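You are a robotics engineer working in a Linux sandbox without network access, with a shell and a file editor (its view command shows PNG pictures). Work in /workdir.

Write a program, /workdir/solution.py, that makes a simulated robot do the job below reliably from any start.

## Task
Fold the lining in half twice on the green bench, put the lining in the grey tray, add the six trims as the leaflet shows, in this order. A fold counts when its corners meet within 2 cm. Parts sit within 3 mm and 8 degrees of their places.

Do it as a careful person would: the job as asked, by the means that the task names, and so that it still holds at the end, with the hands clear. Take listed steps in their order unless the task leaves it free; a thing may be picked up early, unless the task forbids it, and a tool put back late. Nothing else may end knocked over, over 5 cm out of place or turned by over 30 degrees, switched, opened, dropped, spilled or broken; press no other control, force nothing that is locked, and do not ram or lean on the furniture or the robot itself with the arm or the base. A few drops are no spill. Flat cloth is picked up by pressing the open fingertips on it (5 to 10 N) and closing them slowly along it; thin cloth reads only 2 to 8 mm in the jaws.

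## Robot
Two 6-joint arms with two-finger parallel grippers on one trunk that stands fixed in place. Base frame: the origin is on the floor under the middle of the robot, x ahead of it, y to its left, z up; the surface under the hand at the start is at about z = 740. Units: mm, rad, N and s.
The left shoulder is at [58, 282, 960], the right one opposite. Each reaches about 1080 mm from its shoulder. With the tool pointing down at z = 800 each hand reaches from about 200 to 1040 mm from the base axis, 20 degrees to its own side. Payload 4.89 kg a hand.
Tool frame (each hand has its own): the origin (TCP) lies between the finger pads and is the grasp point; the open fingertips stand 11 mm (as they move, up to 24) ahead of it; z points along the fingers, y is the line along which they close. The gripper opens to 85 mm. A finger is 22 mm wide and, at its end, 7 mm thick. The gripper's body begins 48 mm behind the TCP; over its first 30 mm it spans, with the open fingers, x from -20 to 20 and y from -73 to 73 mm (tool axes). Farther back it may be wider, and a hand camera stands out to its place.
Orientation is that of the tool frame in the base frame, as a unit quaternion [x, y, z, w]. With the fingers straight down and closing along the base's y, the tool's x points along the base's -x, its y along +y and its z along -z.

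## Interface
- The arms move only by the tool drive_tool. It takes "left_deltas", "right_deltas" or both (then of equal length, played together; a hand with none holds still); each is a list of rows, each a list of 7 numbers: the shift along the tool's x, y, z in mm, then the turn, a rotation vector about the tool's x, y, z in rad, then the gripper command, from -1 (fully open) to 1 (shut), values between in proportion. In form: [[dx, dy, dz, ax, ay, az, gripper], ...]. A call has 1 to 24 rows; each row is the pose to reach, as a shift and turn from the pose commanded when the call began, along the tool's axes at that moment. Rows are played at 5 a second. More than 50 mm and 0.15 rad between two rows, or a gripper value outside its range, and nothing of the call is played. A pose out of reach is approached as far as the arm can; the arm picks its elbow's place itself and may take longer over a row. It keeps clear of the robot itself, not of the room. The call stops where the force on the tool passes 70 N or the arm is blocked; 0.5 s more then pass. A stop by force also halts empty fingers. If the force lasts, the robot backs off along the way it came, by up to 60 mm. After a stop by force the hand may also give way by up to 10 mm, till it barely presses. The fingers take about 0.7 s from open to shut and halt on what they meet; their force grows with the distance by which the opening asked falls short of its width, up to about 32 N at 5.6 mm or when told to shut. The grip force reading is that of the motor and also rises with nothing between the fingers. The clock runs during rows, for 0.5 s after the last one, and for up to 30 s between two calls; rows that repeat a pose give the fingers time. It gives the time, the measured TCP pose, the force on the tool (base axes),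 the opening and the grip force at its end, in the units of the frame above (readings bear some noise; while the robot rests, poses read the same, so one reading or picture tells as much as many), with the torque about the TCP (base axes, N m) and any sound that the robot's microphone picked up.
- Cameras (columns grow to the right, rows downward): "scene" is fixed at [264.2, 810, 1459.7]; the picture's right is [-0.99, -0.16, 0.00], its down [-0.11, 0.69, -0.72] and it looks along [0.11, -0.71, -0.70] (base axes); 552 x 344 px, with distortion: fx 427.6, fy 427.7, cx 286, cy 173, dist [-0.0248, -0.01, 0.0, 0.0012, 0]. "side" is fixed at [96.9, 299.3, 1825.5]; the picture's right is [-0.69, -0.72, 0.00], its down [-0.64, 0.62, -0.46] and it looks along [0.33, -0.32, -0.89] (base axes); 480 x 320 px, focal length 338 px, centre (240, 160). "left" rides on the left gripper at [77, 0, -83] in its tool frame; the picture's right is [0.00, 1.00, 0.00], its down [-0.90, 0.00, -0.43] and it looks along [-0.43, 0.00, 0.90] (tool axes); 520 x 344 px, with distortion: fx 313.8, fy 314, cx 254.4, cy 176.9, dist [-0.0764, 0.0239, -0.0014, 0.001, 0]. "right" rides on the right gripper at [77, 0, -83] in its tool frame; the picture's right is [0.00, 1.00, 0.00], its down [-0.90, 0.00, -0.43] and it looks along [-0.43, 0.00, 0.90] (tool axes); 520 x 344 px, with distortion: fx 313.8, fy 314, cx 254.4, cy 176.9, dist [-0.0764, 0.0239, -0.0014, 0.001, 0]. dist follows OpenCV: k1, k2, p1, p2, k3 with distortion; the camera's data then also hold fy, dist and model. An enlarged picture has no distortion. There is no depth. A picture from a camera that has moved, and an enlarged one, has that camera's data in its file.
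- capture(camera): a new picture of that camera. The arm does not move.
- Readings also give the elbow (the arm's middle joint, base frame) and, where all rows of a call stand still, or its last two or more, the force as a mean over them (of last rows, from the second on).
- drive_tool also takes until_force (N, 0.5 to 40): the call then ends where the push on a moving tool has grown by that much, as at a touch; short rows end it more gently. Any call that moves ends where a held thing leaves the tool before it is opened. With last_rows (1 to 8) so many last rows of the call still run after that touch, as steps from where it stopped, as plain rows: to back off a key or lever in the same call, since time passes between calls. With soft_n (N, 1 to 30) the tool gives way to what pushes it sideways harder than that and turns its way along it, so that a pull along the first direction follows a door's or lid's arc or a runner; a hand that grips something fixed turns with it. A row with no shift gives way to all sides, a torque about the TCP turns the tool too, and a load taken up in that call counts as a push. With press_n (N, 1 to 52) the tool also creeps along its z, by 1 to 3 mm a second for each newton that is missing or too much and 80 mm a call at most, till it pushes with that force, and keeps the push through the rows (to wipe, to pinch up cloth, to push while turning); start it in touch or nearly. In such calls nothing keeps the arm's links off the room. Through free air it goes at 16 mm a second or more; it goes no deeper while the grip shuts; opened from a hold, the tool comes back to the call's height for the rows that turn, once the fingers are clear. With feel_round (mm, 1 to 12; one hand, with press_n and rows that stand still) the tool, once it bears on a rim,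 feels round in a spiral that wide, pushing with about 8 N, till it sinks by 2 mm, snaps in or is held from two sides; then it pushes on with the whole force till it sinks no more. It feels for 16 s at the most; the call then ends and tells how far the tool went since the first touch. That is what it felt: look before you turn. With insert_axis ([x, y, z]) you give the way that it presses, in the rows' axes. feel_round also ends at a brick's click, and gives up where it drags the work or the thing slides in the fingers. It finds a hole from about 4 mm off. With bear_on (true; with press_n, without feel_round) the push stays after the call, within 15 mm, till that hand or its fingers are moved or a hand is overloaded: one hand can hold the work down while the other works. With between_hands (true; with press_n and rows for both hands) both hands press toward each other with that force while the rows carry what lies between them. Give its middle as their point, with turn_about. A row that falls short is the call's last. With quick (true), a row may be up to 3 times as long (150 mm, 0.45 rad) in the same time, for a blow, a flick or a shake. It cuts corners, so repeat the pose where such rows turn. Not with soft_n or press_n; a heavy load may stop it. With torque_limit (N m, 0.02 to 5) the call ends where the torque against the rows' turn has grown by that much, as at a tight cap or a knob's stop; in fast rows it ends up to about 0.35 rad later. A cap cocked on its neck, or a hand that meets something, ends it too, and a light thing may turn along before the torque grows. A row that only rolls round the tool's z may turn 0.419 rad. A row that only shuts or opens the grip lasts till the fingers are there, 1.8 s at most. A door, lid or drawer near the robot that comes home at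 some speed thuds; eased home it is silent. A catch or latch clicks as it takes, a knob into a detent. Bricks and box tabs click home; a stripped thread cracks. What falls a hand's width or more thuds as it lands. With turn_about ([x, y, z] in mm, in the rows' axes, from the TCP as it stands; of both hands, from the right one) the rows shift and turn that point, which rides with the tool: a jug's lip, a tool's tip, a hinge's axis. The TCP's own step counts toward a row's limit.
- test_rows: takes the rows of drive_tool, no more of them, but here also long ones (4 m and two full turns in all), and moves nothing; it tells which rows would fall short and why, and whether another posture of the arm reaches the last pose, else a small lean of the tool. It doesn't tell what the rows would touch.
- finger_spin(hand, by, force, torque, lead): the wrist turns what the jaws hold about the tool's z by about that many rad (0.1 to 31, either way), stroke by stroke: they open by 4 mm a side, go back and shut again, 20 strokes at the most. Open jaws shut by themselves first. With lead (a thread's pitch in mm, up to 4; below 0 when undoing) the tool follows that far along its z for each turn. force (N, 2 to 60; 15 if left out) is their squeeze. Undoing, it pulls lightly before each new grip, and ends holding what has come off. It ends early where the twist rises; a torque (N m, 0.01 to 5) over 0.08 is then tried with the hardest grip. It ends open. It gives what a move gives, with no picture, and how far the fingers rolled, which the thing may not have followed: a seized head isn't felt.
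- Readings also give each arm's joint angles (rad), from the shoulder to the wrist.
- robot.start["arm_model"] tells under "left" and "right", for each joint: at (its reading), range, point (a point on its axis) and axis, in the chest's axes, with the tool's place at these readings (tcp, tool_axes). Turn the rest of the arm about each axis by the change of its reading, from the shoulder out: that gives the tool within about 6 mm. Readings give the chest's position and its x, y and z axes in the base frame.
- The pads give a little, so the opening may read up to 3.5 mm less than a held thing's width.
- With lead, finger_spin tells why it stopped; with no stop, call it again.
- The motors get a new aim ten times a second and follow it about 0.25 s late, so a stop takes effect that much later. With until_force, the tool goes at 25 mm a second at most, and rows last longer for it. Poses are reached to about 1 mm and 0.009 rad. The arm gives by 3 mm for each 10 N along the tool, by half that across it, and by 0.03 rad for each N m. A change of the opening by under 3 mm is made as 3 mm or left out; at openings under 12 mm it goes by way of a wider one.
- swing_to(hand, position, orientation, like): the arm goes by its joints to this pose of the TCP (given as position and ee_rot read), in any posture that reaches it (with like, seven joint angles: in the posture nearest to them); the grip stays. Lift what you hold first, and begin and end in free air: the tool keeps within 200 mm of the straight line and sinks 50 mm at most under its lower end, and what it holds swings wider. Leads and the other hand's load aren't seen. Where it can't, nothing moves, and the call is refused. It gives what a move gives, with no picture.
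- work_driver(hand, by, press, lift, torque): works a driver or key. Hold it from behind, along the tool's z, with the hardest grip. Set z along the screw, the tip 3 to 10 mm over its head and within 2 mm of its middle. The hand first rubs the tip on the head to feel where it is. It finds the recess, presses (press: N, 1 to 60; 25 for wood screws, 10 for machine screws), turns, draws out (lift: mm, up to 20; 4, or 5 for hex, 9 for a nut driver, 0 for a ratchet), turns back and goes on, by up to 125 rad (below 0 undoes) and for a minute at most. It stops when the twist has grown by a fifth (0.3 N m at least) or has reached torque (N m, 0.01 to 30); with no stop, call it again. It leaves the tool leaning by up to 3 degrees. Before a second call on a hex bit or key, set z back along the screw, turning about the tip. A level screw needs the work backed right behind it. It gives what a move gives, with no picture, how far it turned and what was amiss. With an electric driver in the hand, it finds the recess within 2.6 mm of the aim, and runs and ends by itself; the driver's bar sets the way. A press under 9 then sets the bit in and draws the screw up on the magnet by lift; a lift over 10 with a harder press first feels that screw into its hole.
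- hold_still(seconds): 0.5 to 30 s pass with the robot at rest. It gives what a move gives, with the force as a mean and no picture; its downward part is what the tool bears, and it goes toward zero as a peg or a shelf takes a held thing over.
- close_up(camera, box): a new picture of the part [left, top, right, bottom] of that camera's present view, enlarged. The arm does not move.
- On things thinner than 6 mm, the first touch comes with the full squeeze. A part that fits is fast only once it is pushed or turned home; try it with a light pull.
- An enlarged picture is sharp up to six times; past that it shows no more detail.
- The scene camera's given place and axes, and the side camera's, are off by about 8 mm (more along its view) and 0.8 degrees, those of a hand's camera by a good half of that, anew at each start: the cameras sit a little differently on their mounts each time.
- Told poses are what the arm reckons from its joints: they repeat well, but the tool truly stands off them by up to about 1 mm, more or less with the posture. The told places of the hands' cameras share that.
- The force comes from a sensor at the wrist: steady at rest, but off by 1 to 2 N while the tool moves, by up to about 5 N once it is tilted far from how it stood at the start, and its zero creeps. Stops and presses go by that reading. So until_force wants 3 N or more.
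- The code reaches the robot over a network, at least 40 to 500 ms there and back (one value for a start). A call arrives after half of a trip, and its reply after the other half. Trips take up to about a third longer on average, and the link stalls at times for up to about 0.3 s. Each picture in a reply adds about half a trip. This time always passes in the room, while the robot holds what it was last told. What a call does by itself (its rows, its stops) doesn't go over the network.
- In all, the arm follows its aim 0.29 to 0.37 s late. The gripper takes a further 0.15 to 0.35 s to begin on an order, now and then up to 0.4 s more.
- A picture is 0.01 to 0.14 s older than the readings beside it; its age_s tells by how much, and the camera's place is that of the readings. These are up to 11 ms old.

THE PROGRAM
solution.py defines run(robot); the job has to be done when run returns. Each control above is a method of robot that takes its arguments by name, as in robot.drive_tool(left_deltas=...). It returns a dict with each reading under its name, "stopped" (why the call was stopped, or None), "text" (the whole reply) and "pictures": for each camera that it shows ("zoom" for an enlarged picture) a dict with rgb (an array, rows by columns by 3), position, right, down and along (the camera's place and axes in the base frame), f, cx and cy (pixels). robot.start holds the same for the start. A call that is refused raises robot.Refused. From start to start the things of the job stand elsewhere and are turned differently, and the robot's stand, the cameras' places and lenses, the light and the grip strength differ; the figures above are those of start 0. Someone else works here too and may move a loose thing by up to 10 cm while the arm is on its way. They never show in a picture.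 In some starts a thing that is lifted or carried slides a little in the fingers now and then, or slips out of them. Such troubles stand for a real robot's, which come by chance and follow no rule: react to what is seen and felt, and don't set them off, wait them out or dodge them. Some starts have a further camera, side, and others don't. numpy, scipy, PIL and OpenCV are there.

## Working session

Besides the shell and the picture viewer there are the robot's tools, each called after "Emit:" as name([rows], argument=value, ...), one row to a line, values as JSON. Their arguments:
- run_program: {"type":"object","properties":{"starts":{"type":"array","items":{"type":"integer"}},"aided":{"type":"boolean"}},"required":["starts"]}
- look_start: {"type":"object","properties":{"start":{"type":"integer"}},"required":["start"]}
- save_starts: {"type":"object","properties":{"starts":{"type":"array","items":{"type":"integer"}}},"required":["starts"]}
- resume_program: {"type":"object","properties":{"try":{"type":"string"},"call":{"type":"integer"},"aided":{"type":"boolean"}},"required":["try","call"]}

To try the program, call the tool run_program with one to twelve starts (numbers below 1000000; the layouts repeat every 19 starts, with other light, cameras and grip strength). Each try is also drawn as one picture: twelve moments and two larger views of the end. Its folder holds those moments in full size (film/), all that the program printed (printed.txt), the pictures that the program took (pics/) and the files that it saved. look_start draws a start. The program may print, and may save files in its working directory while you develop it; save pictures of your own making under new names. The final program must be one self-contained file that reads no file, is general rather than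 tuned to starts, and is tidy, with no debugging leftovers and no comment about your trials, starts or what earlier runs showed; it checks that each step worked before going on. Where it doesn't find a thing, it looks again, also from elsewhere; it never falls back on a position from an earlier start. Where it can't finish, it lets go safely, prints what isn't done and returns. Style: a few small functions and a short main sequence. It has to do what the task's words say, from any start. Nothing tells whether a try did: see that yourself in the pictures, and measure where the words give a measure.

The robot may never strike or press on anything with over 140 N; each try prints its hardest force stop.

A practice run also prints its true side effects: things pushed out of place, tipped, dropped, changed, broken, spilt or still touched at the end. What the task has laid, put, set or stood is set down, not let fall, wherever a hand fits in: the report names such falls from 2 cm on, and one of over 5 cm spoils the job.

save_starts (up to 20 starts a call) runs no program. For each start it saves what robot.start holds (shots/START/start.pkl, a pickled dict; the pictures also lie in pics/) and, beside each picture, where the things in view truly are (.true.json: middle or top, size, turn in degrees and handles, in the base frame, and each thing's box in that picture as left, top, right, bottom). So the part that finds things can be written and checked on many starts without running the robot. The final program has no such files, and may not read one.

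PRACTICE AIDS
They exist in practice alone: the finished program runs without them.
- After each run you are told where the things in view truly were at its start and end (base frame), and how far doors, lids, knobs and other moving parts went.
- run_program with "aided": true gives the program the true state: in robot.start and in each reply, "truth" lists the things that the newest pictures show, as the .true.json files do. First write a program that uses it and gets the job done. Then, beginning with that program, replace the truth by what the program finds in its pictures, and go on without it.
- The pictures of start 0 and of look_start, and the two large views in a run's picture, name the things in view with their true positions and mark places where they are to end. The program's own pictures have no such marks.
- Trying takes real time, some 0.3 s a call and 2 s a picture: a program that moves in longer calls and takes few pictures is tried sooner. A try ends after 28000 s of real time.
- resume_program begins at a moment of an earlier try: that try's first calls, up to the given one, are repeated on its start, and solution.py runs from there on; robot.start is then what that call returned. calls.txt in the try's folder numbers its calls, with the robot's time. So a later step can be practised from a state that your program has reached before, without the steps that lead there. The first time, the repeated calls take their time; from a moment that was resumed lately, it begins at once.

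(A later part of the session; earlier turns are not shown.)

```bash
cd /workdir; cat dev/p4_spread.py; cat dev/e66.py dev/e68.py dev/e59.py dev/e70.py; cat tmp/nu.py
```

```text
# ---------------------------------------------------------------- spreading the lining

SIGN = {'left': 1, 'right': -1}
ARC = [(30, 55), (90, 110), (100, 10)]
INSET = 13.             # the lining is pinched this far from its edge


def slide(rig, start, end):
    """The right hand draws the cloth from `start` to `end` under its fingertips; briskly, as a long touch chatters."""
    axes = max((off_body('right', at(xy, BENCH), tool())[1] for xy in (start, (start + end) / 2, end)), key=lambda a: a[2, 2])
    rig.opening['right'] = 0
    rig.move({'right': [by_tips(at(start, BENCH + height), axes) for height in (160, 40)]})
    rig.go('right', *by_tips(at(start, BENCH + 4 + 8 * abs(axes[2, 0])), axes), step=10)
    shares = [0] * 3 + [*np.linspace(0, 1, 2 + int(np.linalg.norm(end - start) / 13))]
    shifts = [at((end - start) * share, 0) for share in shares] + [at(end - start, 40)]
    rig.press({'right': [[*shift @ axes, 0, 0, 0, 0] for shift in shifts]}, 7)
    rig.shift(['right'], 40 * Z)


def opening_pull(bench, lining, pulled):
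    """The start and end of the pull at a tip most likely to open the lining; tips near `pulled` have just had one."""
    options = []
    for corner in lining.corners():
        wanted = np.clip(260 - np.linalg.norm(corner.place - lining.centre), 50, 150) * (1.4 if lining.area < 55000 else 1)
        start = corner.place + (18 + wanted / 12) * unit(sum(corner.edges))
        fresh = 0.1 if min((np.linalg.norm(start - last) for last in pulled), default=99) < 45 else 1
        for swerve in range(-60, 61, 10):
            way = bearing(heading(unit(-sum(corner.edges)) + unit(corner.place - lining.centre)) + swerve)
            roomy = 1 + np.clip((bench.spot - lining.centre) @ way / 300, -0.5, 0.5)
            worth = fresh * roomy * np.cos(np.radians(swerve)) / (1 + corner.doubt / 3)
            ends = start + np.arange(30, wanted + 1, 10)[:, None] * way
            options += [(-worth * np.linalg.norm(end - start), *start, *end) for end in ends[bench.allows(start, ends)]]
    if not options:
        raise Failed('no corner of the lining is within reach')
    return np.reshape(min(options)[1:], (2, 2))


def awkwardness(bench, middle, course, spare=0):
    """By how much the ends of the middle line lie outside the hands' easy reach, for a fold along `course`."""
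    misses = [3 * (np.abs(course) - 50)]
    for hand, nearest in (('left', 300), ('right', 380)):
        xy = middle + SIGN[hand] * bearing(course + 90) * (SIDE / 2 - INSET)
        out = np.linalg.norm(xy - SHOULDER[hand], axis=-1)
        past_body = np.abs(xy @ leftward(SHOULDER[hand])) / out
        misses += [nearest - out, out - 850, 255 - past_body, 70 - bench.room(xy), bench.wall + 170 - xy[..., 1]]
    return np.maximum(np.add(misses, spare), 0).sum(0)


def tows(lining):
    """Pulls near the open lining's edge, which it follows like a trailer: their start, end and new middle, from its middle; and its turn."""
    for own in [np.roll([way * 0.86, share], k) for way in (1, -1) for share in np.linspace(-0.86, 0.86, 5) for k in (0, 1)]:
        start, outline = np.c_[lining.ahead, lining.across] @ (own * lining.size / 2), lining.outline - lining.middle
        if cv2.pointPolygonTest(outline.astype(np.float32), start, True) < 14:
            continue
        radius = np.linalg.norm(start)
        for skew, length in product(range(-48, 49, 16), (30, 55, 85, 120, 170)):
            way = heading(start) - skew
            if ((outline - start) @ bearing(way)).max() < 45:
                fading = np.exp(-0.9 * (length - 8) * radius / (radius ** 2 + 122 ** 2))
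                rest = 2 * np.degrees(np.arctan(np.tan(np.radians(skew / 2)) * fading))
                yield [start, start + length * bearing(way), start + (length - 8) * bearing(way) - radius * bearing(way + rest)], rest - skew


def towing_pull(bench, lining, ahead):
    """The start and end of the first of the fewest pulls that bring the lining within reach for a fold along `ahead`."""
    moves, turns = map(np.array, zip(*tows(lining)))
    middle, angle, spent, first, best = lining.middle[None], np.zeros(1), np.zeros(1), None, (np.inf, None)
    for _ in range(6):
        ways = middle[:, None, None] + turned(moves, angle[:, None, None])
        old, new = np.nonzero(bench.allows(ways[:, :, 0], ways[:, :, 1]) & (spent[:, None] + 12 < best[0]))
        if not len(old):
            break
        middle, angle, first = ways[old, new, 2], angle[old] + turns[new], ways[0, new, :2] if first is None else first[old]
        rim = middle[:, None] + turned(lining.outline[::50] - lining.middle, angle[:, None])
        spent = spent[old] + 12 + 2 * np.maximum(15 - bench.room(rim).min(1), 0)
        cost = spent + awkwardness(bench, middle, half_turn(heading(ahead) + angle), 15)
        best = min(best, (cost.min(), first[cost.argmin()].tolist()), key=lambda option: option[0])
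        order = np.argsort(spent)
        kept = order[np.unique(np.round(np.c_[middle / 25, angle / 5])[order], axis=0, return_index=True)[1]]
        middle, angle, spent, first = middle[kept], angle[kept], spent[kept], first[kept]
    return opening_pull(bench, lining, []) if best[1] is None else np.array(best[1])


def folding_ways(lining):
    """The directions for the first fold, the better one first: there the twill makes the inner layer fall short, so that it nests."""
    ways = sorted((lining.ahead, lining.across), key=lambda way: -lining.twill(bearing(heading(way) + 45)))
    return [bearing(half_turn(heading(way))) for way in ways]


def middle_line(lining, ahead):
    """The ends of the middle line across `ahead`, each measured from a flat corner; None if the lining is too rumpled."""
    square = np.c_[ahead, leftward(ahead)]
    outline = (lining.outline - lining.middle) @ square
    half, ends = np.ptp(outline, axis=0) / 2, {}
    sharp = [(*(corner.place - lining.middle) @ square, 10 if corner.doubt > 1.2 else 20) for corner in lining.corners() if corner.doubt < 2.5]
    for hand in HANDS:
        marks = np.array([along for along, aside, skew in sharp if SIGN[hand] * aside > half[1] - skew - 4 and abs(along) > half[0] - skew])
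        edge = outline[(np.abs(outline[:, 0]) < 50) & (SIGN[hand] * outline[:, 1] > 0), 1]
        if np.abs(2 * half - SIDE - 2).max() > 8 or not len(marks) or np.abs(edge).min() < half[1] - 12:
            return None
        along = np.average(marks - np.sign(marks) * (SIDE / 2 - 1.5), weights=np.exp((np.abs(marks) - SIDE / 2) / 6))
        ends[hand] = lining.edge(lining.middle + along * ahead, SIGN[hand] * leftward(ahead))
    return ends


def shake_out(rig, lining, ends, ahead):
    """Lifts the lining by the ends of its middle line and draws it off a tucked corner, which then falls open."""
    away = ahead * np.sign((lining.centre - lining.middle) @ ahead)
    pinch_middle(rig, ends)
    rig.move({hand: [off_body(hand, rig.tips(hand) + at(away * far, height), rig.axes(hand)) for far, height in ARC]
              for hand in HANDS}, step=15)
    put_down(rig)


def spread_out(rig, bench):
    """Pulls the lining flat and within reach, and tells the ends of its middle line. A small tuck falls open in the fold."""
    lining, pulled, idle, towed, shaken = find_lining(rig, bench.spot), [], 0, 0, 0
    for _ in range(50):
        ways = folding_ways(lining)
        tucked = idle > 4 and not middle_line(lining, ways[0]) and bool(middle_line(lining, ways[1]))
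        ahead = ways[tucked]
        ends = middle_line(lining, ahead)
        ready = ends and awkwardness(bench, lining.middle, heading(ahead)) <= 3 * towed
        if ready and (not tucked or shaken > 1):
            return ends
        area, guess, towed = lining.area, lining.centre, towed + bool(ends)
        try:
            if ready:
                idle, towed, shaken = 0, 0, shaken + 1
                shake_out(rig, lining, ends, ahead)
            else:
                tow = ends or (idle % 2 and lining.area > 0.6 * SIDE ** 2)
                start, end = towing_pull(bench, lining, ahead) if tow else opening_pull(bench, lining, pulled[-2:])
                slide(rig, start, end)
                pulled, guess = pulled + [end], guess + (end - start) / 2
        except Failed:
            bench.longest = max(bench.longest * 0.36, 45)
            put_down(rig)
        lining = find_lining(rig, guess)
        idle = 0 if lining.area > area + 2500 else idle + (not ends)
    raise Failed('the lining could not be spread flat')


# ---------------------------------------------------------------- taking cloth

def pinch(rig, poses, opening, drift=0., first=7, floor=BENCH):
    """Presses the open fingertips on the cloth and closes them slowly along it; a pose is (place, axes).

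    With a drift of 1 or -1, one finger stays where it is and the other one goes all the way.
    """
    openings = [opening] * 6 + [*np.linspace(opening, 0, min(int(opening / 4) + 2, 16))[1:], 0, 0, 0]
    for force in (first, 10.5, 10.5):
        rig.opening.update(dict.fromkeys(poses, opening))
        for heights, step in (((200, 30) if force == first else (30,), 48), ((3,), 8)):
            rig.move({hand: [by_tips(at(xy, floor + h), axes) for h in heights] for hand, (xy, axes) in poses.items()}, step=step)
        rig.press({hand: [[0, drift * (opening - now) / 2, 0, 0, 0, 0, now] for now in openings] for hand in poses}, force)
        rig.grip(poses, 0, 0)
        note('pressed')
        poses = {hand: pose for hand, pose in poses.items() if rig.gap(hand) < 0.8}
        if not poses:
            return
        rig.shift(poses, 25 * Z)
    raise Failed('the lining could not be pinched up')


def pinch_middle(rig, ends):
    across = unit(ends['left'] - ends['right'])
    pinch(rig, {hand: (end - SIGN[hand] * across * INSET, tool(heading(across) - 90 - 90 * SIGN[hand]))
                for hand, end in ends.items()}, 42.)


def holding(rig, hands):
    if min(rig.gap(hand) for hand in hands) < 0.8:
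        raise Failed('the lining is not in the fingers')


def put_down(rig):
    """Lowers whatever cloth the hands still hold, lets go of it and draws the hands back."""
    shut = [hand for hand in HANDS if rig.opening[hand] < 15]
    held = [hand for hand in shut if rig.gap(hand) > 0.8]
    drop = min((rig.tips(hand)[2] - BENCH - 15 for hand in held), default=0)
    with suppress(Failed):
        if drop > 80:
            rig.shift(held, -Z * (drop - 80), step=30)
        if drop > 3:
            rig.shift(held, -Z * min(drop, 80), until_force=5)
    with suppress(Failed):
        if shut:
            rig.grip(shut, 10, 20, 30, 30, 30)
    close = np.linalg.norm(rig.place('left') - rig.place('right')) < 260
    for hand, other in (HANDS, HANDS[::-1]):
        with suppress(Failed):
            if rig.place(hand)[2] < TRAVEL - 120:
                apart = unit((rig.place(hand) - rig.place(other)) * [1, 1, 0]) * 50 * close
                back = rig.place(hand) - 45 * rig.axes(hand)[:, 2]
                rig.move({hand: [(back, None), (back + apart + 50 * Z, None)]}, step=15)
def which(robot):
    import glob
    key = '%.1f s capture' % robot.start['clock']
    for r in ('093_start1115', '093_start1117', '091_start734', '091_start772', '087_start601', '086_start590', '091_start753', '091_start829', '086_start592'):
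        if key in open(f'/workdir/runs/{r}/calls.txt').read():
            _order[:] = eval(re.search(r'ORDER (\[.*?\])', open(f'/workdir/runs/{r}/log.txt').read())[1]); return r
def peek(rig, tag):
    c = tcorners().mean(0) if truth('lining') else None
    p = Lining(rig.look_at('left', at(_home[0], 746), 300), 750); _home[0] = p.middle
    layers(f'{tag} ' + _short(p).split('[\'')[0], p.ahead); log('   top', truth('lining')[0]['top_z'])
    return p
_home = [None]
def nudge(rig, packet, hold, reach, end, force, along=28, tilt=0):
    """finger A `hold` inside the outermost edge, finger B `reach` inside; closes to `end`"""
    c = tcorners()[:, :2]; ahead, back = packet.ahead, packet.across
    edge = ahead * ((c @ ahead).min() - along) + back * (c @ back).min()
    opening = reach - hold
    centre, axes = edge + back * (hold + opening / 2), turn(at(ahead, 0), tilt) @ tool(heading(ahead))
    rig.opening['left'] = opening
    rig.go('left', *by_tips(at(centre, BENCH + 55), axes))
    rig.go('left', *by_tips(at(centre, BENCH + 10), axes), step=10)
    openings = [opening] * 7 + [*np.linspace(opening, end, max(int((opening - end) / 4), 1) + 1)[1:]] + [end] * 3
    rig.press({'left': [[0, -(opening - now) / 2, 0, 0, 0, 0, now] for now in openings]}, force)
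    log('  nudged', hold, reach, end, force, st(rig, ['left']))
    rig.shift(['left'], 50 * Z, step=15)
def short(packet):
    c = tcorners()[_order, :2] @ packet.across
    return c[3] - c.min()
def run(robot):
    rig = Rig(robot); name = which(robot); restore(rig, name); log(name)
    _home[0] = np.array(truth('lining')[0]['centre'][:2])
    p = peek(rig, 'start')
    corner = at(p.middle + 55 * p.ahead - 65 * p.across, 750)
    for kw in (dict(roll=0), dict(roll=40), dict(roll=-40)):
        rig.look_at('left', corner, 200, **kw)
    for force in (12, 12, 20):
        s = short(p)
        if s < 9: break
        nudge(rig, p, 6, s + 8, 7, force, tilt=1)
        p = peek(rig, 'nudge')
exec(open('/workdir/dev/e66.py').read().split('def nudge')[0])
def relay(rig, packet, opening=30, lift=12, inset=(30, 16), yaw=90, force=7, more=0):
    ahead, back = packet.ahead, packet.across
    c = tcorners()[_order, :2]; off = c[3] - c[:3].mean(0)
    xy = c[3] - inset[0] * ahead + inset[1] * back
    axes = tool(heading(ahead) + yaw)
    rig.opening['left'] = opening
    rig.move({'left': [by_tips(at(xy, BENCH + h), axes) for h in (120, 40)]})
    rig.go('left', *by_tips(at(xy, BENCH + 10), axes), step=10)
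    drift = np.sign(axes[:2, 1] @ -(ahead + back))
    openings = [opening] * 6 + [*np.linspace(opening, 0, int(opening / 4) + 2)[1:], 0, 0, 0]
    rig.press({'left': [[0, drift * (opening - now) / 2, 0, 0, 0, 0, now] for now in openings]}, force)
    rig.grip(['left'], 0, 0); layers('pinched')
    here = rig.place('left'); way = -off - more * unit(off)
    rig.move({'left': [(here + lift * Z, None), (here + at(way, lift), None), (here + at(way, 4), None)]}, step=6); layers('moved')
    rig.grip(['left'], 8, 14, 20, 26, 26, 26)
    rig.shift(['left'], 60 * Z, step=15)
def run(robot):
    rig = Rig(robot); name = which(robot); restore(rig, name); log(name)
    _home[0] = np.array(truth('lining')[0]['centre'][:2])
    p = peek(rig, 'start')
    for _ in range(2):
        if spread() < 12: break
        relay(rig, p)
        p = peek(rig, 'relay')
_ff, _sf, _pit, _run, _at = first_fold, second_fold, put_in_tray, run, add_trim
_fl = find_lining; _stage = ['']; _ends = [None]
def first_fold(rig, bench, ends):
    tlog('RESULT flat'); _ends[0] = (tcorners(), ends); r = _ff(rig, bench, ends); _stage[0] = 'strip'; return r
def second_fold(*a):
    r = _sf(*a); _stage[0] = 'packet'; return r
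def find_lining(rig, *a):
    r = _fl(rig, *a)
    if _stage[0] == 'strip': tlog('RESULT strip ' + str(is_strip(r)) + str(r.size)); order(*_ends[0])
    if _stage[0] == 'packet': layers('packet ' + _short(r).split('[\'')[0], r.ahead); tlog('RESULT packet')
    _stage[0] = ''
    return r
_note = note
def note(tag, *a):
    if tag == 'stowed': layers(f'tray{a[1] or ""} ' + _short(a[0]).split('[\'')[0], a[0].ahead); tlog(f'RESULT tray{a[1] or ""}')
    elif tag == 'miss':
        p = a[0]
        if a[3] != '-': log('ACT', a[3][0])
        layers('tray ' + _short(p).split('[\'')[0], p.ahead); tlog('RESULT tray'); log('SIDE', _n[0])
        log('MISS', np.round(a[2]), 'err', np.round((a[1] - tcorners()[_order[3], :2]) @ np.c_[p.ahead, p.across]), 'rot', round(heading(p.ahead)))
    else: _note(tag, *a)
def add_trim(rig, tray, placed):
    _at(rig, tray, placed); log('RESULT', KIT[len(placed)][0].name, rig.state['clock'])
_sv = survey
def survey(rig):
    b = _sv(rig); keep(rig, b); log('site', b.site, 'spot', b.spot, 'wall', b.wall); return b
trace('shake_out', 'find_lining', 'first_fold', 'raise_end', 'take_corners', 'second_fold', 'put_in_tray', 'survey', 'put_down', 'opening_pull', 'towing_pull', 'fold_lining', 'stow_lining', 'add_trim', 'find_tray', state=('pinch', 'slide'))
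def run(robot):
    try: _run(robot)
    except Exception:
        import traceback; log('RESULT CRASH', traceback.format_exc()[-600:])
CAP[0] = 1100
def add_trim(*a): pass
_pd = put_down
def put_down(rig):
    rig.look('left'); log('DOWN', _n[0], [[int(x) for x in p] for p in tcorners()] if truth('lining') else ''); _pd(rig)
_run3 = run
def run(robot):
    ARC[:] = variant([[(30, 55), (90, 110), (100, 10)], [(30, 55), (90, 110), (50, 10)], [(20, 70), (60, 130), (70, 10)], [(40, 65), (120, 130), (110, 10)]], 'e70'); _run3(robot)
import glob,re,sys
for d in sorted(glob.glob(f'runs/{sys.argv[1]}_start*')):
    t=open(d+'/log.txt').read(); v=re.search(r'VARIANT \d+ (.*)',t)
    print(d[5:], v[1][:14] if v else '', end=' ')
    for l in t.split('\n'):
        m=re.search(r'LAY (packet|tray\d*) .*?(\(.*?\)) (\(.*?\)) (\(.*?\)) = (\d+)',l)
        if m: print(m[2]+m[3]+m[4]+'='+m[5],end=' |\n        ' if m[1]=='packet' else ' ')
        m=re.search(r'LAY pinched.* g ([\d.]+)',l)
        if m: print('g'+m[1],end=' ')
        if l.startswith('MISS'): print(re.sub(r'\. +|\.(?=\])',' ',l[4:]).replace('[ ','[').replace(' ]',']'),end=' ')
        if l.startswith('ACT'): print('\n     ',l[4:],end=' ')
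        if re.match(r'(fold_lining|stow_lining) FAILED|RESULT CRASH',l): print(l[:200],end=' ')
    print()
```

```bash
cd /workdir; cat dev/p1_core.py
```

```text
"""Spreads the lining, folds it twice, lays it in the tray and adds the six trims.

Lengths are in mm, in the base frame. Everything is found with the two hand cameras.
"""
import re
from contextlib import suppress
from itertools import product

import cv2
import numpy as np
from scipy import ndimage
from scipy.optimize import least_squares
from scipy.signal import find_peaks
from scipy.spatial.transform import Rotation

HANDS = ('left', 'right')
SHOULDER = {'left': np.array([60., 420.]), 'right': np.array([60., -420.])}
REACH = 880.            # from a shoulder's axis, with the tool pointing down
BENCH = 740.
TRAVEL = 1080.          # tool height that clears everything on the bench
OPEN = 85.
FINGERS = 24.           # the shut fingertips stand this far ahead of the TCP
X, Y, Z = np.eye(3)
CAMERA_AT = np.array([77., 0., -83.])
CAMERA_AXIS = np.array([-0.4305, 0., 0.9026])
CAMERA_TILT = 25.5


class Failed(Exception):
    """A step could not be done."""


# ---------------------------------------------------------------- geometry

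def unit(v):
    return np.asarray(v, float) / np.linalg.norm(v)


def at(xy, z):
    return np.array([xy[0], xy[1], z], float)


def heading(v):
    return np.degrees(np.arctan2(v[1], v[0]))


def bearing(degrees):
    return np.stack([np.cos(np.radians(degrees)), np.sin(np.radians(degrees))], -1)


def leftward(v):
    return np.array([-v[1], v[0]])


def turned(xy, degrees):
    return xy[..., :1] * bearing(degrees) + xy[..., 1:] * bearing(degrees + 90)


def half_turn(degrees, around=0.):
    """The angle, give or take half turns, that lies nearest to `around`."""
    return (degrees - around + 90) % 180 - 90 + around


def tool(yaw=0., lean=0.):
    """Tool axes: fingers down, leaning away from the camera's side by `lean`, turned by `yaw`."""
    return Rotation.from_euler('yz', [180 - lean, yaw], degrees=True).as_matrix()


def turn(axis, degrees):
    return Rotation.from_rotvec(unit(axis) * np.radians(degrees)).as_matrix()


def blend(axes, other, share):
    return axes @ Rotation.from_rotvec(Rotation.from_matrix(axes.T @ other).as_rotvec() * share).as_matrix()


def reach_of_fingers(opening):
    return FINGERS - 13 * (opening / OPEN) ** 3


def by_tips(tips, axes):
    """The pose that puts the shut fingertips at `tips`."""
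    return tips - axes[:, 2] * FINGERS, axes


def wrist(hand, place, axes):
    """Where the wrist and the forearm's end stand for a pose of the tool, and the heading of the arm."""
    side = 1 if hand == 'right' else -1
    centre = place - 242 * axes[:, 2]
    out = centre[:2] - SHOULDER[hand]
    course = heading(out) - side * np.degrees(np.arcsin(min(134 / np.linalg.norm(out), 1)))
    inward = side * at(leftward(bearing(course)), 0)
    return centre, centre + 100 * side * unit(np.cross(inward, axes[:, 2])) - 127 * inward, course


def twist(hand, place, axes):
    """How far the wrist is rolled for that pose; it stops just short of half a turn either way."""
    return (heading(axes[:, 1]) - 90 - wrist(hand, place, axes)[2] + 180) % 360 - 180


def off_body(hand, tips, axes):
    """The pose at `tips`, leaning outward as far as it takes to keep the wrist off the robot."""
    for lean in range(45):
        place, leaning = by_tips(tips, turn(Y, lean) @ axes)
        if np.linalg.norm(wrist(hand, place, leaning)[0][:2] - SHOULDER[hand]) > np.interp(place[2], [850, 1090], [290, 180]):
            break
    return place, leaning


def meeting(places, rays):
    """The point nearest to all the rays, and by how much they miss it."""
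    across = np.eye(3) - np.asarray(rays)[:, :, None] * np.asarray(rays)[:, None]
    point = np.linalg.solve(across.sum(0), np.einsum('nij,nj->i', across, places))
    return point, np.linalg.norm(np.einsum('nij,nj->ni', across, point - places), axis=1).max()


# ---------------------------------------------------------------- cameras

class View:
    """A picture with its camera; `fix` corrects the camera's place on its mount."""

    def __init__(self, picture, fix=np.zeros(6)):
        told = np.array([picture['right'], picture['down'], picture['along']]).T
        self.picture, self.rgb = picture, np.array(picture['rgb'], order='C')
        self.place = picture['position'] + told @ fix[:3]
        self.axes = told @ Rotation.from_rotvec(fix[3:]).as_matrix()
        self.lens = np.array([[picture['f'], 0, picture['cx']],
                              [0, picture.get('fy', picture['f']), picture['cy']], [0, 0, 1]])
        self.dist = np.array(picture.get('dist', np.zeros(5)), float)
        self.shades = {}

    def shade(self, blur):
        if blur not in self.shades:
            self.shades[blur] = np.log(cv2.GaussianBlur(self.rgb.astype(np.float32), (0, 0), blur) + 10)
        return self.shades[blur]

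    def shows(self, pixels):
        """Whether those pixels lie in the picture and beside the open fingers."""
        aside, down = np.moveaxis((pixels - self.lens[:2, 2]) / np.diag(self.lens)[:2], -1, 0)
        return np.all((pixels > 0) & (pixels < self.rgb.shape[1::-1]), -1) & ((down < 0.17) | (np.abs(aside) < 0.33))

    def rays(self, pixels):
        flat = cv2.undistortPoints(np.reshape(pixels, (-1, 1, 2)).astype(float), self.lens, self.dist)[:, 0]
        rays = np.c_[flat, np.ones(len(flat))] @ self.axes.T
        return rays / np.linalg.norm(rays, axis=1, keepdims=True)

    def points(self, pixels, z):
        rays = self.rays(pixels)
        return self.place + rays * (z - self.place[2]) / rays[:, 2:]

    def pixels(self, points):
        seen = (np.asarray(points, float) - self.place) @ self.axes
        depth = np.maximum(seen[..., 2], 1.)
        x, y = seen[..., 0] / depth, seen[..., 1] / depth
        k1, k2, p1, p2, k3 = self.dist
        r2 = np.minimum(x * x + y * y, 2.)
        gain = 1 + r2 * (k1 + r2 * (k2 + r2 * k3))
        bent = np.stack([x * gain + 2 * p1 * x * y + p2 * (r2 + 2 * x * x),
                         y * gain + 2 * p2 * x * y + p1 * (r2 + 2 * y * y)], -1)
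        return bent * np.diag(self.lens)[:2] + self.lens[:2, 2]

    def plan(self, origin, size, z, cell=1.):
        """The picture laid on the level z: rows run along x and columns along y from `origin`."""
        x, y = np.meshgrid(*(o + np.arange(0, s, cell) for o, s in zip(origin, size)), indexing='ij')
        uv = self.pixels(np.stack([x, y, np.full_like(x, z)], -1)).astype(np.float32)
        return cv2.remap(self.rgb, uv[..., 0], uv[..., 1], cv2.INTER_CUBIC)


def feature_tracks(pictures):
    """Rows of (track, picture, column, row) for the features that three pictures or more share."""
    beside_fingers = np.full(pictures[0]['rgb'].shape[:2], 255, np.uint8)
    beside_fingers[215:, :165] = beside_fingers[215:, 345:] = 0
    sift = cv2.SIFT_create(contrastThreshold=0.02, enable_precise_upscale=True)
    found = [sift.detectAndCompute(cv2.cvtColor(p['rgb'], cv2.COLOR_RGB2GRAY), beside_fingers) for p in pictures]
    tracks = {}
    for i, (spots, marks) in enumerate(found):
        for j, (other_spots, other_marks) in enumerate(found):
            if i != j and min(len(spots), len(other_spots)) > 2:
                for best, second in cv2.BFMatcher().knnMatch(marks, other_marks, 2):
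                    if best.distance < 0.75 * second.distance:
                        track = tracks.setdefault((i, best.queryIdx), [(i, *spots[best.queryIdx].pt)])
                        track.append((j, *other_spots[best.trainIdx].pt))
    return np.array([(n, *sight) for n, track in enumerate(tracks.values()) if len(track) > 2 for sight in track])


def mount_error(pictures):
    """The shift and turn of a hand camera that make the rays to shared features meet."""
    scale = np.array([5, 5, 5, .01, .01, .01])

    def misses(x, sights):
        track = sights[:, 0].astype(int)
        rays, places = np.zeros((2, len(sights), 3))
        for j in np.unique(sights[:, 1]).astype(int):
            view, mine = View(pictures[j], x * scale), sights[:, 1] == j
            rays[mine], places[mine] = view.rays(sights[mine, 2:]), view.place
        across = np.eye(3) - rays[:, :, None] * rays[:, None]
        a, b = np.zeros((track.max() + 1, 3, 3)) + 1e-9 * np.eye(3), np.zeros((track.max() + 1, 3, 1))
        np.add.at(a, track, across)
        np.add.at(b, track, across @ places[:, :, None])
        towards = np.linalg.solve(a, b)[track, :, 0] - places
        return pictures[0]['f'] * np.cross(rays, towards / np.linalg.norm(towards, axis=1, keepdims=True))

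    sights, x = feature_tracks(pictures), np.zeros(6)
    for gate in (12, 3, 1.2):
        if len(sights) < 100:
            return None
        kept = sights[~np.isin(sights[:, 0], sights[np.linalg.norm(misses(x, sights), axis=1) > gate, 0])]
        if len(kept) < 100:
            return None
        x = least_squares(lambda v: np.r_[misses(v, kept).ravel(), v], x, loss='soft_l1', f_scale=gate / 4).x
    return x * scale


# ---------------------------------------------------------------- motion

class Rig:
    """The robot, moved by poses in the base frame."""

    def __init__(self, robot):
        self.robot, self.state = robot, robot.start
        self.opening = {hand: OPEN for hand in HANDS}
        self.fix = {hand: np.zeros(6) for hand in HANDS}

    def place(self, hand):
        return np.array(self.state[hand + '_position'], float)

    def axes(self, hand):
        return Rotation.from_quat(self.state[hand + '_ee_rot']).as_matrix()

    def tips(self, hand):
        return self.place(hand) + self.axes(hand)[:, 2] * FINGERS

    def gap(self, hand):
        return self.state[hand + '_finger_gap']

    def force(self, hand):
        return np.array(self.state[hand + '_wrist_force'], float)

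    def drive(self, rows, **options):
        """Plays rows of (shift, turn, opening) for each hand; tells the row that ended the call early, if any."""
        deltas = {hand + '_deltas': [[*map(float, row[:6]), float(np.clip(1 - 2 * row[6] / OPEN, -1, 1))] for row in r]
                  for hand, r in rows.items()}
        self.state = self.robot.drive_tool(**deltas, **options)
        stop = self.state['stopped'] or ''
        short = np.array(re.findall(r'row (\d+):.*?short by ([\d.]+) mm and ([\d.]+) rad', self.state['text']), float)
        ends = [int(row) for row in re.findall(r'in row (\d+)', stop)] + [int(row) for row, _, _ in short]
        last = min(ends) - 1 if ends else None
        self.opening.update({hand: r[-1 if last is None else min(last, len(r) - 1)][6] for hand, r in rows.items()})
        if any(mm > 8 or rad > 0.08 for _, mm, rad in short):
            raise Failed('an arm could not get where it had to')
        if stop and not (self.touched() or 'left the tool' in stop or 'feel_round' in options):
            raise Failed('a hand met something')
        return last

    def touched(self):
        return 'as much as was asked' in (self.state['stopped'] or '')

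    def press(self, rows, force):
        """Plays rows without turns while the tools press, going on where the cloth shifts in the fingers."""
        rows = {hand: np.array(r, float) for hand, r in rows.items()}
        while len(next(iter(rows.values()))):
            last = self.drive(rows, press_n=force)
            if last is None:
                break
            rows = {hand: r[last + 1:] - np.r_[r[min(last, len(r) - 1), :6], 0] for hand, r in rows.items()}

    def plot(self, paths, step):
        """Poses at most `step` apart through each hand's goals, starting where it stands."""
        poses = {hand: [(self.place(hand), self.axes(hand))] for hand in paths}
        for goals in zip(*paths.values()):
            legs = {hand: (*poses[hand][-1], place, poses[hand][-1][1] if axes is None else axes)
                    for hand, (place, axes) in zip(paths, goals)}
            count = 1 + int(max(max(np.linalg.norm(end - start) / step, Rotation.from_matrix(old.T @ new).magnitude() / 0.14)
                                for start, old, end, new in legs.values()))
            for hand, (start, old, end, new) in legs.items():
                poses[hand] += [(start + (end - start) * k, blend(old, new, k)) for k in np.arange(1, count + 1) / count]
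        return poses

    def move(self, paths, step=48., tries=25, **options):
        """Moves each hand through its list of (place, axes), in time with the other; tells if a touch ended it."""
        poses = self.plot(paths, step)
        count = len(next(iter(poses.values()))) - 1
        for first in range(0, count, 24):
            rows = {}
            for hand, track in poses.items():
                origin, frame = track[first]
                rows[hand] = [[*frame.T @ (place - origin), *Rotation.from_matrix(frame.T @ axes).as_rotvec(),
                               self.opening[hand]] for place, axes in track[first + 1:first + 25]]
            last = self.drive(rows, **options)
            if self.touched():
                return True
            if last is not None and not tries:
                raise Failed('an arm could not get where it had to')
            if last is not None:
                rest = min(first + last + 2, count + (not self.state['stopped']))
                return self.move({hand: track[rest:] for hand, track in poses.items()}, step, tries - 1, **options)
        return False

    def route(self, hand, place, axes):
        """The poses of a way to that pose on which the wrist does not roll against its stop."""
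        old, new = twist(hand, self.place(hand), self.axes(hand)), twist(hand, place, axes)
        middle = (self.place(hand) + place) / 2
        return [(middle, tool(wrist(hand, middle, tool())[2] + (old + new) / 2))] * int(abs(new - old) > 140) + [(place, axes)]

    def reaches(self, hand, path):
        origin, frame = self.place(hand), self.axes(hand)
        rows = [[*frame.T @ (place - origin), *Rotation.from_matrix(frame.T @ axes).as_rotvec(), 0.] for place, axes in path]
        return 'hand would fall short' not in self.robot.test_rows(**{hand + '_deltas': np.array(rows).tolist()})['text']

    def go(self, hand, place, axes=None, **options):
        return self.move({hand: [(place, axes)]}, **options)

    def shift(self, hands, by, **options):
        return self.move({hand: [(self.place(hand) + by, None)] for hand in hands}, **options)

    def rise(self, hands, z):
        """Up to that height; on the way an outstretched arm is drawn in, and a hand near its shoulder moves off."""
        paths = {}
        for hand in hands:
            place = self.place(hand)
            near, far = place[:2] - SHOULDER[hand], wrist(hand, place, self.axes(hand))[0][:2] - SHOULDER[hand]
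            aside = unit(near) * max(330 - np.linalg.norm(near), 0) - unit(far) * max(np.linalg.norm(far) - 830, 0)
            if place[2] < z - 3:
                paths[hand] = [(at(place[:2] + aside, z), None)]
        if paths:
            self.move(paths)

    def grip(self, hands, *openings):
        while openings:
            last = self.drive({hand: [[0] * 6 + [opening] for opening in openings] for hand in hands})
            openings = () if last is None else openings[last + 1:]

    def wait(self, seconds=0.5):
        self.state = self.robot.hold_still(seconds=seconds)

    def look(self, hand, box=None):
        if box is None:
            return View(self.robot.capture(camera=hand)['pictures'][hand], self.fix[hand])
        return View(self.robot.close_up(camera=hand, box=box)['pictures']['zoom'], self.fix[hand])

    def look_at(self, hand, target, distance, yaw=0., slant=0., roll=0., box=None):
        """A picture of `target` from that far, slanting outward by `slant` or as far as the reach needs, and sideways by `roll`."""
        for slant in np.arange(slant, slant + 41, 4):
            axes = turn(at(bearing(yaw), 0), roll) @ tool(yaw, slant - CAMERA_TILT)
            place = target - axes @ (CAMERA_AXIS * distance + CAMERA_AT)
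            if np.linalg.norm(wrist(hand, place, axes)[1] - at(SHOULDER[hand], 960)) < 795:
                break
        self.opening[hand] = OPEN
        self.move({hand: self.route(hand, place, axes)})
        self.wait()
        return self.look(hand, box)
```

```bash
cd /workdir; python3 tmp/nu.py 100; python3 tmp/nu.py 099; python3 tmp/nu.py 098; cat tmp/tr.py
```

```text
100_start1171 [(20, 70), (60 (2,-6)(-3,-5)(6,-3)=8 |
        (3,3)(0,5)(9,5)=11  [4 5] err [-0 1] rot 4 
100_start1190 [(30, 55), (90 (2,-1)(-5,1)(1,0)=7 |
        (3,2)(-4,3)(0,4)=7  [1 2] err [3 -1] rot -3 
100_start1209 [(30, 55), (90 (0,-7)(-3,-3)(3,-6)=7 |
        (5,11)(-1,15)(8,21)=22  [4 19] err [-1 0] rot 0 
      s (5,12)(-1,16)(10,24)=26  [6 22] err [-1 -0] rot -9 g8.4 
      m (7,9)(-1,17)(-4,19)=19  [-0 20] err [7 2] rot -16 g2.9 
      m (7,4)(2,16)(-4,3)=15  [13 2] err [10 -6] rot -19 
100_start1228 [(30, 55), (90 (0,-3)(-1,-2)(5,0)=6 |
        (0,1)(1,6)(16,23)=28  [14 18] err [0 -4] rot 1 
      s (0,1)(2,5)(22,30)=36  [18 23] err [-1 -6] rot -5 g2.3 
      m (0,1)(2,6)(13,38)=39  [3 18] err [-8 -18] rot -13 g2.0 
      m (0,0)(0,5)(6,29)=30  [0 14] err [-5 -15] rot -18 
100_start1247 [(40, 65), (12 fold_lining FAILED the lining could not be spread flat 
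100_start1266 [(40, 65), (12 fold_lining FAILED the lining could not be spread flat 
100_start1285 [(20, 70), (60 (1,-2)(-4,3)(2,3)=6 |
        (1,2)(-1,4)(18,34)=38  [16 24] err [-2 -10] rot 1 
      s (2,1)(0,3)(20,34)=38  [14 22] err [-4 -11] rot -4 g2.1 
      m (2,1)(-1,3)(8,25)=26  [2 9] err [-6 -16] rot -10 
100_start1304 [(30, 55), (90 (0,-6)(-4,-7)(2,-4)=8 |
        (-1,2)(-7,3)(-3,3)=8  [1 2] err [3 0] rot -6 
100_start1323 [(20, 70), (60 (1,-2)(-3,2)(1,1)=5 |
        (3,1)(-1,5)(16,30)=33  [12 23] err [-2 -5] rot 1 
      s (2,0)(-1,4)(15,26)=30  [12 20] err [-2 -5] rot -11 g4.4 
      m (2,1)(-20,9)(-2,14)=23  [-0 14] err [3 0] rot -20 
100_start1342 [(30, 55), (90 fold_lining FAILED the lining could not be spread flat 
100_start1361 [(30, 55), (90 (3,0)(0,3)(2,2)=4 |
        (3,2)(2,5)(4,5)=6  [3 2] err [0 -2] rot -1 
100_start1380 [(40, 65), (12 fold_lining FAILED the lining could not be spread flat 
099_start1140 {'wrong': 0, ' (4,-3)(1,0)(4,1)=5 |
        (6,3)(3,6)(19,43)=46  [11 30] err [-3 -12] at [1 26] rot -2 
      r g1.7 (5,4)(3,6)(18,40)=45  [6 19] err [-8 -20] at [-2 24] rot -9 
      r g1.7 (6,2)(2,3)(17,41)=45  [1 41] err [-1 1] at [-7 19] rot -14 
      s (6,3)(3,3)(21,33)=39  [8 17] err [-8 -15] at [-5 0] rot -19 
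099_start1141 {'wrong': 1, ' (5,5)(-5,-4)(8,12)=21 |
        (3,5)(-6,-1)(4,16)=20  [1 20] err [1 3] at [1 26] rot -4 
      s (2,2)(-8,-4)(0,1)=11  [5 6] err [3 2] at [3 15] rot -6 
099_start1142 {'wrong': 1, ' (8,4)(1,0)(11,16)=25 |
        (4,13)(-3,12)(12,34)=36  [7 32] err [-1 -2] at [2 21] rot 0 
      s (5,12)(-3,12)(14,33)=35  [8 30] err [-1 -2] at [-1 1] rot -7 
      r g2.4 (4,10)(-12,4)(2,24)=24  [-0 26] err [0 -0] at [-4 -23] rot -19 
      r g2.0 (4,11)(-1,3)(10,12)=15  [10 14] err [-0 2] at [-16 -25] rot -19 
099_start1143 {'wrong': 0, ' (7,-2)(3,-2)(6,0)=7 |
        (3,-2)(-3,-3)(10,12)=20  [8 16] err [-0 2] at [-3 12] rot 4 
      r g2.4 (3,-2)(-2,-4)(-2,0)=6  [0 8] err [3 6] at [-7 10] rot 0 
099_start1144 {'wrong': 1, ' (3,1)(-2,1)(6,17)=19 |
        (6,11)(2,13)(9,31)=32  [3 31] err [-2 -1] at [0 18] rot -1 
      s (5,12)(1,13)(10,32)=33  [4 30] err [-2 -1] at [-0 -3] rot -7 
      r g2.4 (4,11)(2,12)(-1,22)=22  [0 24] err [5 2] at [ 0 -19] rot -14 
      r g2.0 (5,7)(5,4)(7,8)=11  [11 7] err [-1 -5] at [-6 -29] rot -18 
099_start1145 {'wrong': 1, ' (4,2)(6,1)(12,11)=21 |
        (3,14)(0,-4)(8,16)=22  [9 16] err [1 -3] at [1 29] rot -6 
      r g2.0 (1,17)(1,-2)(-6,9)=19  [0 11] err [6 -2] at [-10 24] rot -7 
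      r g2.0 (1,16)(7,-2)(-9,14)=23  [0 10] err [13 -9] at [-13 19] rot -6 
099_start1146 {'wrong': 0, ' (-1,-4)(-2,1)(3,1)=7 |
        (3,7)(3,9)(14,26)=29  [11 22] err [-1 -1] at [2 25] rot -2 
      r g1.6 (4,7)(3,10)(5,23)=23  [2 13] err [-2 -8] at [-3 15] rot -9 
      r g1.9 (3,6)(2,9)(-3,13)=13  [2 12] err [4 1] at [-8 13] rot -11 
      s (3,6)(2,8)(-2,9)=9  [3 9] err [4 3] at [-6 14] rot -13 
099_start1147 {'wrong': 0, ' (3,-2)(-3,-3)(0,-3)=6 |
        (3,-1)(-2,0)(0,0)=5  [1 2] err [1 0] at [1 24] rot 0 
099_start1148 {'wrong': 1, ' fold_lining FAILED the corners of the lining were not found 
099_start1149 {'wrong': 1, ' (1,1)(-1,-3)(11,11)=19 |
        (0,2)(-1,-2)(4,17)=19  [4 18] err [-0 -0] at [0 22] rot 5 
      s (0,-2)(-2,-6)(3,9)=16  [5 14] err [0 -0] at [0 8] rot 2 
      r g3.1 (0,-2)(0,-5)(-4,-1)=5  [4 10] err [5 4] at [-8 3] rot 1 
      r g1.7 (1,-2)(2,-6)(-4,-8)=9  [4 2] err [6 1] at [-9 -3] rot 0 
099_start1150 {'wrong': 1, ' (3,5)(-11,-13)(6,7)=26 |
        (4,8)(-12,-17)(7,12)=35  [7 28] err [-0 -1] at [2 20] rot 5 
      r g2.4 (4,8)(-5,-17)(-5,-10)=26  [3 10] err [3 3] at [-3 9] rot 3 
099_start1151 {'wrong': 1, ' (4,4)(-4,-4)(11,12)=22 |
        (3,29)(-2,26)(3,41)=41  [1 41] err [1 -1] at [-7 11] rot -8 
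      r g2.1 (4,28)(2,24)(4,25)=28  [1 30] err [0 4] at [-12 -11] rot -17 
      r g2.3 (3,28)(6,21)(-4,-5)=33  [7 2] err [4 -0] at [-25 -28] rot -15 
098_start734  g2.1 g2.1 
import glob,re,sys,numpy as np
for r in sys.argv[1:]:
  for d in sorted(glob.glob(f'runs/{r}_start*')):
    t=open(d+'/log.txt').read()
    m=re.search(r'LAY packet.*?size\[(.*?)\] fill ([\d.]+) rot (-?\d+)\s+(\(.*?\)) (\(.*?\)) (\(.*?\)) = (\d+)',t)
    if not m: continue
    top=re.search(r'RESULT packet.*top ([\d.]+)',t)[1]
    v=re.search(r'VARIANT \d+ (.*)',t)
    out=[d[5:].replace('start',''),v[1] if v else '','sz',' '.join(m[1].split()),'top',int(float(top))-740,m[5],m[6],'|']
    for tag in ('shut','up','in'):
        k=re.search(r'LAY %s (\(.*?\)) (\(.*?\)) (\(.*?\)) = (\d+).*g ([\d.]+)'%tag,t)
        if k: out+=[k[3],'g'+k[5]]
    out+=['|']
    for k in re.finditer(r'LAY tray\d? .*?size\[(.*?)\].*?(\(.*?\)) (\(.*?\)) (\(.*?\)) = (\d+).*\n.*top ([\d.]+)',t): out+=[k[5]+'^%d'%(float(k[6])-746)]
    print(*out)
```

```bash
cd /workdir; cat dev/dbg.py; ls runs | tail -60 | tr '\n' ' '
```

```text
import pickle, time, functools, os
np.set_printoptions(precision=1, suppress=True, linewidth=200)
_log = open('log.txt', 'a'); _t0 = time.time(); _n = [0]; _calls = [0]; _rig = [None]
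def log(*a): print(*a, file=_log, flush=True)
def truth(name, state=None):
    return [t for t in (state or _last[0]).get('truth') or [] if t['name'] == name]
_last = [{}]; CAP = [420]
def st(rig, hands=HANDS):
    return ' '.join(f"{h[0]}{rig.place(h)} F{rig.force(h)} g{rig.gap(h)}/{rig.state[h + '_grip_force']}" for h in hands)
class _Robot:
    def __init__(s, r): s._r = r; s.start = _last[0] = r.start; s.Refused = r.Refused
    def __getattr__(s, k):
        def f(**kw):
            _calls[0] += 1
            if _calls[0] > CAP[0]: raise SystemExit('calls')
            r = getattr(s._r, k)(**kw)
            if r.get('truth'): _last[0] = r
            if k in ('capture', 'close_up'):
                _n[0] += 1
                cam = kw['camera']
                pickle.dump({'r': r, 'fix': _rig[0].fix.get(cam) if _rig[0] else None, 'hand': cam}, open(f's{_n[0]:03d}_{cam[0]}.pkl', 'wb'))
                cv2.imwrite(f's{_n[0]:03d}_{cam[0]}.png', next(iter(r['pictures'].values()))['rgb'][:, :, ::-1])
            elif k != 'test_rows':
                extra = [l for l in r['text'].split('\n') if not any(w in l for w in ('_position', '_ee_rot', '_force', '_torque', '_gap', 'joint', 'elbow', 'chest', 'clock', 'mean force', 'stops so far', 'hardest press'))]
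                extra = [l[:260] for l in extra + [l for l in r['text'].split('\n') if 'short' in l or 'reach' in l or 'other arm' in l] if 'stopped in' not in l]
                if r.get('stopped') or extra: log(f"    !call {_calls[0]} {k} {[(a, b) for a, b in kw.items() if 'deltas' not in a]} stopped={str(r.get('stopped'))[:75]} {extra}")
            return r
        return f
_init = Rig.__init__
def _rinit(s, robot):
    _init(s, _Robot(robot)); _rig[0] = s
Rig.__init__ = _rinit
def _short(a):
    if isinstance(a, (Rig, Bench)): return ''
    if isinstance(a, Corner): return f'C{a.place} d{a.doubt:.1f}'
    if isinstance(a, Lining):
        t = truth('lining')
        return f"L area {a.area / 9.6e4:.2f} c{a.centre} size{a.size} fill {a.fill:.3f} rot {heading(a.ahead):.0f} {[_short(c) for c in a.corners()[:4]]}" + (f" TRUE {[[int(x) for x in c] for c in t[0]['own_corners']]} open {t[0]['lies_open']}" if t else '')
    if isinstance(a, dict): return str({k: _short(v) for k, v in a.items()})
    if isinstance(a, (tuple, list)): return '(' + ' '.join(_short(v) for v in a) + ')'
    if isinstance(a, np.ndarray) and a.size > 6: return ''
    if isinstance(a, float): return f'{a:.1f}'
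    if hasattr(a, '__dict__'): return type(a).__name__ + str({k: _short(v) for k, v in a.__dict__.items() if isinstance(v, (float, int, str, np.ndarray)) and np.size(v) < 7})
    return str(a)
def trace(*names, state=()):
    for name in names + tuple(state):
        def wrap(f, name=name):
            def g(*a, **k):
                c = _calls[0]
                try: r = f(*a, **k)
                except Failed as e: log(f'{name} FAILED {e}'); raise
                rig = _rig[0]
                log(f"[{c}-{_calls[0]} s{_n[0]} t{rig.state['clock']:.0f} r{time.time() - _t0:.0f}] {name} {' '.join(_short(x) for x in a)} {_short(k) if k else ''} -> {_short(r) if r is not None else ''}", st(rig) if name in state else '')
                return r
            return g
        if name in globals(): globals()[name] = wrap(globals()[name])
def keep(rig, bench, **more):
    pickle.dump(dict(fix=rig.fix, bench=bench.__dict__, **more), open('keep.pkl', 'wb'))
def restore(rig, run):
    import glob
    k = pickle.load(open((glob.glob(f'/workdir/runs/{run}/keep.pkl') + glob.glob(f'/workdir/keeps/{run}/keep.pkl'))[0], 'rb'))
    rig.fix = k['fix']; b = Bench.__new__(Bench); b.__dict__.update(k['bench'])
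    for h in HANDS: rig.opening[h] = 0. if rig.state[h + '_grip_force'] > 8 else rig.gap(h)
    return b
def variant(table, name):
    import fcntl
    with open(f'/workdir/tmp/count_{name}', 'a+') as f:
        fcntl.flock(f, fcntl.LOCK_EX); f.seek(0); n = len(f.read()); f.write('x')
    v = table[n % len(table)]; log('VARIANT', n, v); return v
def tcorners():
    return np.array(truth('lining')[0]['own_corners'])
def tlog(tag):
    t = truth('lining')[0]; c = tcorners()
    log(tag, [[int(x) for x in p] for p in c], 'sides', [int(np.linalg.norm(c[i] - c[i - 1])) for i in range(4)], 'open', t['lies_open'], 'top', t['top_z'], {k: v for k, v in t.items() if k not in ('name', 'centre', 'corners', 'top_z', 'own_corners', 'lies_open', 'box')})

def spread():
    c = tcorners(); return int(max(np.linalg.norm(a - b) for a in c for b in c))
def rel(tag):
    c = tcorners(); log('REL', tag, [[int(x) for x in p] for p in c - c.mean(0)], 'at', c.mean(0).astype(int), 'spread', spread(), 'top', truth('lining')[0]['top_z'])
TN = {'webbing roll': 'small webbing roll', 'thread cone': 'small thread cone', 'zip tape roll': 'zip tape roll', 'bobbin': 'wound bobbin', 'buckle': 'strap buckle', 'tray': 'grey tray'}
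def _sight(s):
    t = [t for t in truth(TN[s.shape.name]) if 'centre' in t]
    t = min(t, key=lambda t: np.linalg.norm(t['centre'] - s.middle)) if t else None
    return f"<{s.shape.name[:3]} {s.score:.2f} {s.middle} t{s.tilt:.0f}" + (f" err{s.middle - t['centre']} t{t['tilt']}" + (f" y{heading(s.axes[:, 0]):.1f}/{t['yaw'] + 90}>" if s.shape is TRAY else '>') if t else ' unseen>')
def note(tag, *a):
    rig = _rig[0]
    if tag in ('guess', 'grasp', 'again', 'gripped', 'inhand', 'aside', 'seat', 'tray', 'down2', 'felt', 'seated', 'failed'):
        return log(f"  [{_calls[0]} s{_n[0]} t{rig.state['clock']:.0f}] {tag}", *[_sight(x) if isinstance(x, Sighting) else round(x, 2) if isinstance(x, float) else ' | '.join(l for l in x.split('\n') if not re.match(r'(left|right|chest|clock)', l))[:400] if isinstance(x, str) else x for x in a])
    if tag in ('free', 'pressed'): log('  NOTE', tag, st(rig))
    elif tag == 'stage': layers(a[0])
    elif tag == 'leg': log('  NOTE', tag, st(rig, ['right']))
    elif tag == 'step':
        rig.look('left'); rel(f'{a[0]} ' + st(rig, ['left']))
    elif tag == 'spine':
        rig.look('left'); rel('spine ' + st(rig, ['left']))
    elif tag == 'edge': rel(f'edge {a[0]} ' + st(rig, ['right']))
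    elif tag == 'hang':
        rig.look('left'); log('  NOTE hang', [[int(x) for x in c - rig.tips('left') * [1, 0, 1]] for c in tcorners()])
    elif tag in ('held', 'down'):
        rig.look('left'); c = tcorners(); k = np.argsort(np.linalg.norm(c - rig.tips('left'), axis=1))
        log('  NOTE', tag, [(c[i] - rig.tips('left')) @ rig.axes('left') for i in k[:2]], st(rig))
    else: log('  NOTE', tag, *a, 'TRUE', [[int(x) for x in p] for p in tcorners()] if truth('lining') else '')
def layout(robot):
    import json, glob
    mine = {t['name']: np.array(t['centre']) for t in robot.start['truth'] if 'centre' in t}
    def far(n):
        things = json.load(open(glob.glob(f'/workdir/shots/{n}/**/*scene*.true.json', recursive=True)[0]))['things']
        return sum(np.linalg.norm(mine[t['name']] - t['centre']) for t in things if t['name'] in ('lining', 'zip tape roll') and t['name'] in mine)
    return min(range(19), key=far)
def survey_left(rig):
    park(rig, *HANDS)
    pictures = [rig.look_at('left', np.array(target, float), *how).picture for target, *how in SURVEY]
    rig.fix['left'] = mount_error(pictures); pickle.dump(dict(fix=rig.fix), open('keep.pkl', 'wb'))
    return [View(p, rig.fix['left']) for p in pictures]
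_order = []
def layers(tag, ahead=None, hand='left'):
    """offsets of L2, L3, L4 from L1 in the frame (ahead, leftward)"""
    rig = _rig[0]
    if ahead is None: rig.look(hand); ahead = bearing(heading(rig.axes(hand)[:, 1]) - 90)
    if not truth('lining'): return log('LAY', tag, 'unseen')
    c = tcorners(); R = np.c_[ahead, leftward(ahead)]
    if not _order:
        b = int(np.argmin(c[:, 2])); n = sorted([(b + 1) % 4, (b + 3) % 4], key=lambda j: c[j, 2])
        _order.extend([b, n[0], (b + 2) % 4, n[1]])
    d = (c[_order][:, :2] - c[_order[0], :2]) @ R
    log('LAY', tag, *['(%d,%d)' % tuple(np.round(p)) for p in d[1:]], '=', spread(), 'z', (c[_order, 2] - 740).astype(int), 'L1', ((c[_order[0], :2] - rig.tips(hand)[:2]) @ R).astype(int), 'g', rig.gap(hand), 'F', rig.force(hand))
def order(flat, ends):
    """L1..L4 from the flat lining: near right, far right, far left, near left"""
    side = unit(ends['left'] - ends['right']); mid = (ends['left'] + ends['right']) / 2
    u, v = (flat[:, :2] - mid) @ -leftward(side), (flat[:, :2] - mid) @ side
    _order[:] = [int(np.argmax(a * u + b * v)) for a, b in ((-1, -1), (1, -1), (1, 1), (-1, 1))]
    log('ORDER', _order, 'heading', round(heading(side) - 90))
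092_start1076 092_start1095 092_start886 092_start905 092_start924 092_start943 092_start962 092_start981 093_start1111 093_start1112 093_start1113 093_start1115 093_start1116 093_start1117 093_start1118 093_start1119 093_start1120 093_start1121 093_start1122 093_start1123 094_start1115 095_start734 096_start1124 096_start1125 096_start1126 096_start1127 096_start1128 096_start1129 096_start1130 096_start1131 096_start1132 096_start1133 096_start1134 096_start1135 097_start1115 098_start734 099_start1140 099_start1141 099_start1142 099_start1143 099_start1144 099_start1145 099_start1146 099_start1147 099_start1148 099_start1149 099_start1150 099_start1151 100_start1171 100_start1190 100_start1209 100_start1228 100_start1247 100_start1266 100_start1285 100_start1304 100_start1323 100_start1342 100_start1361 100_start1380 
```

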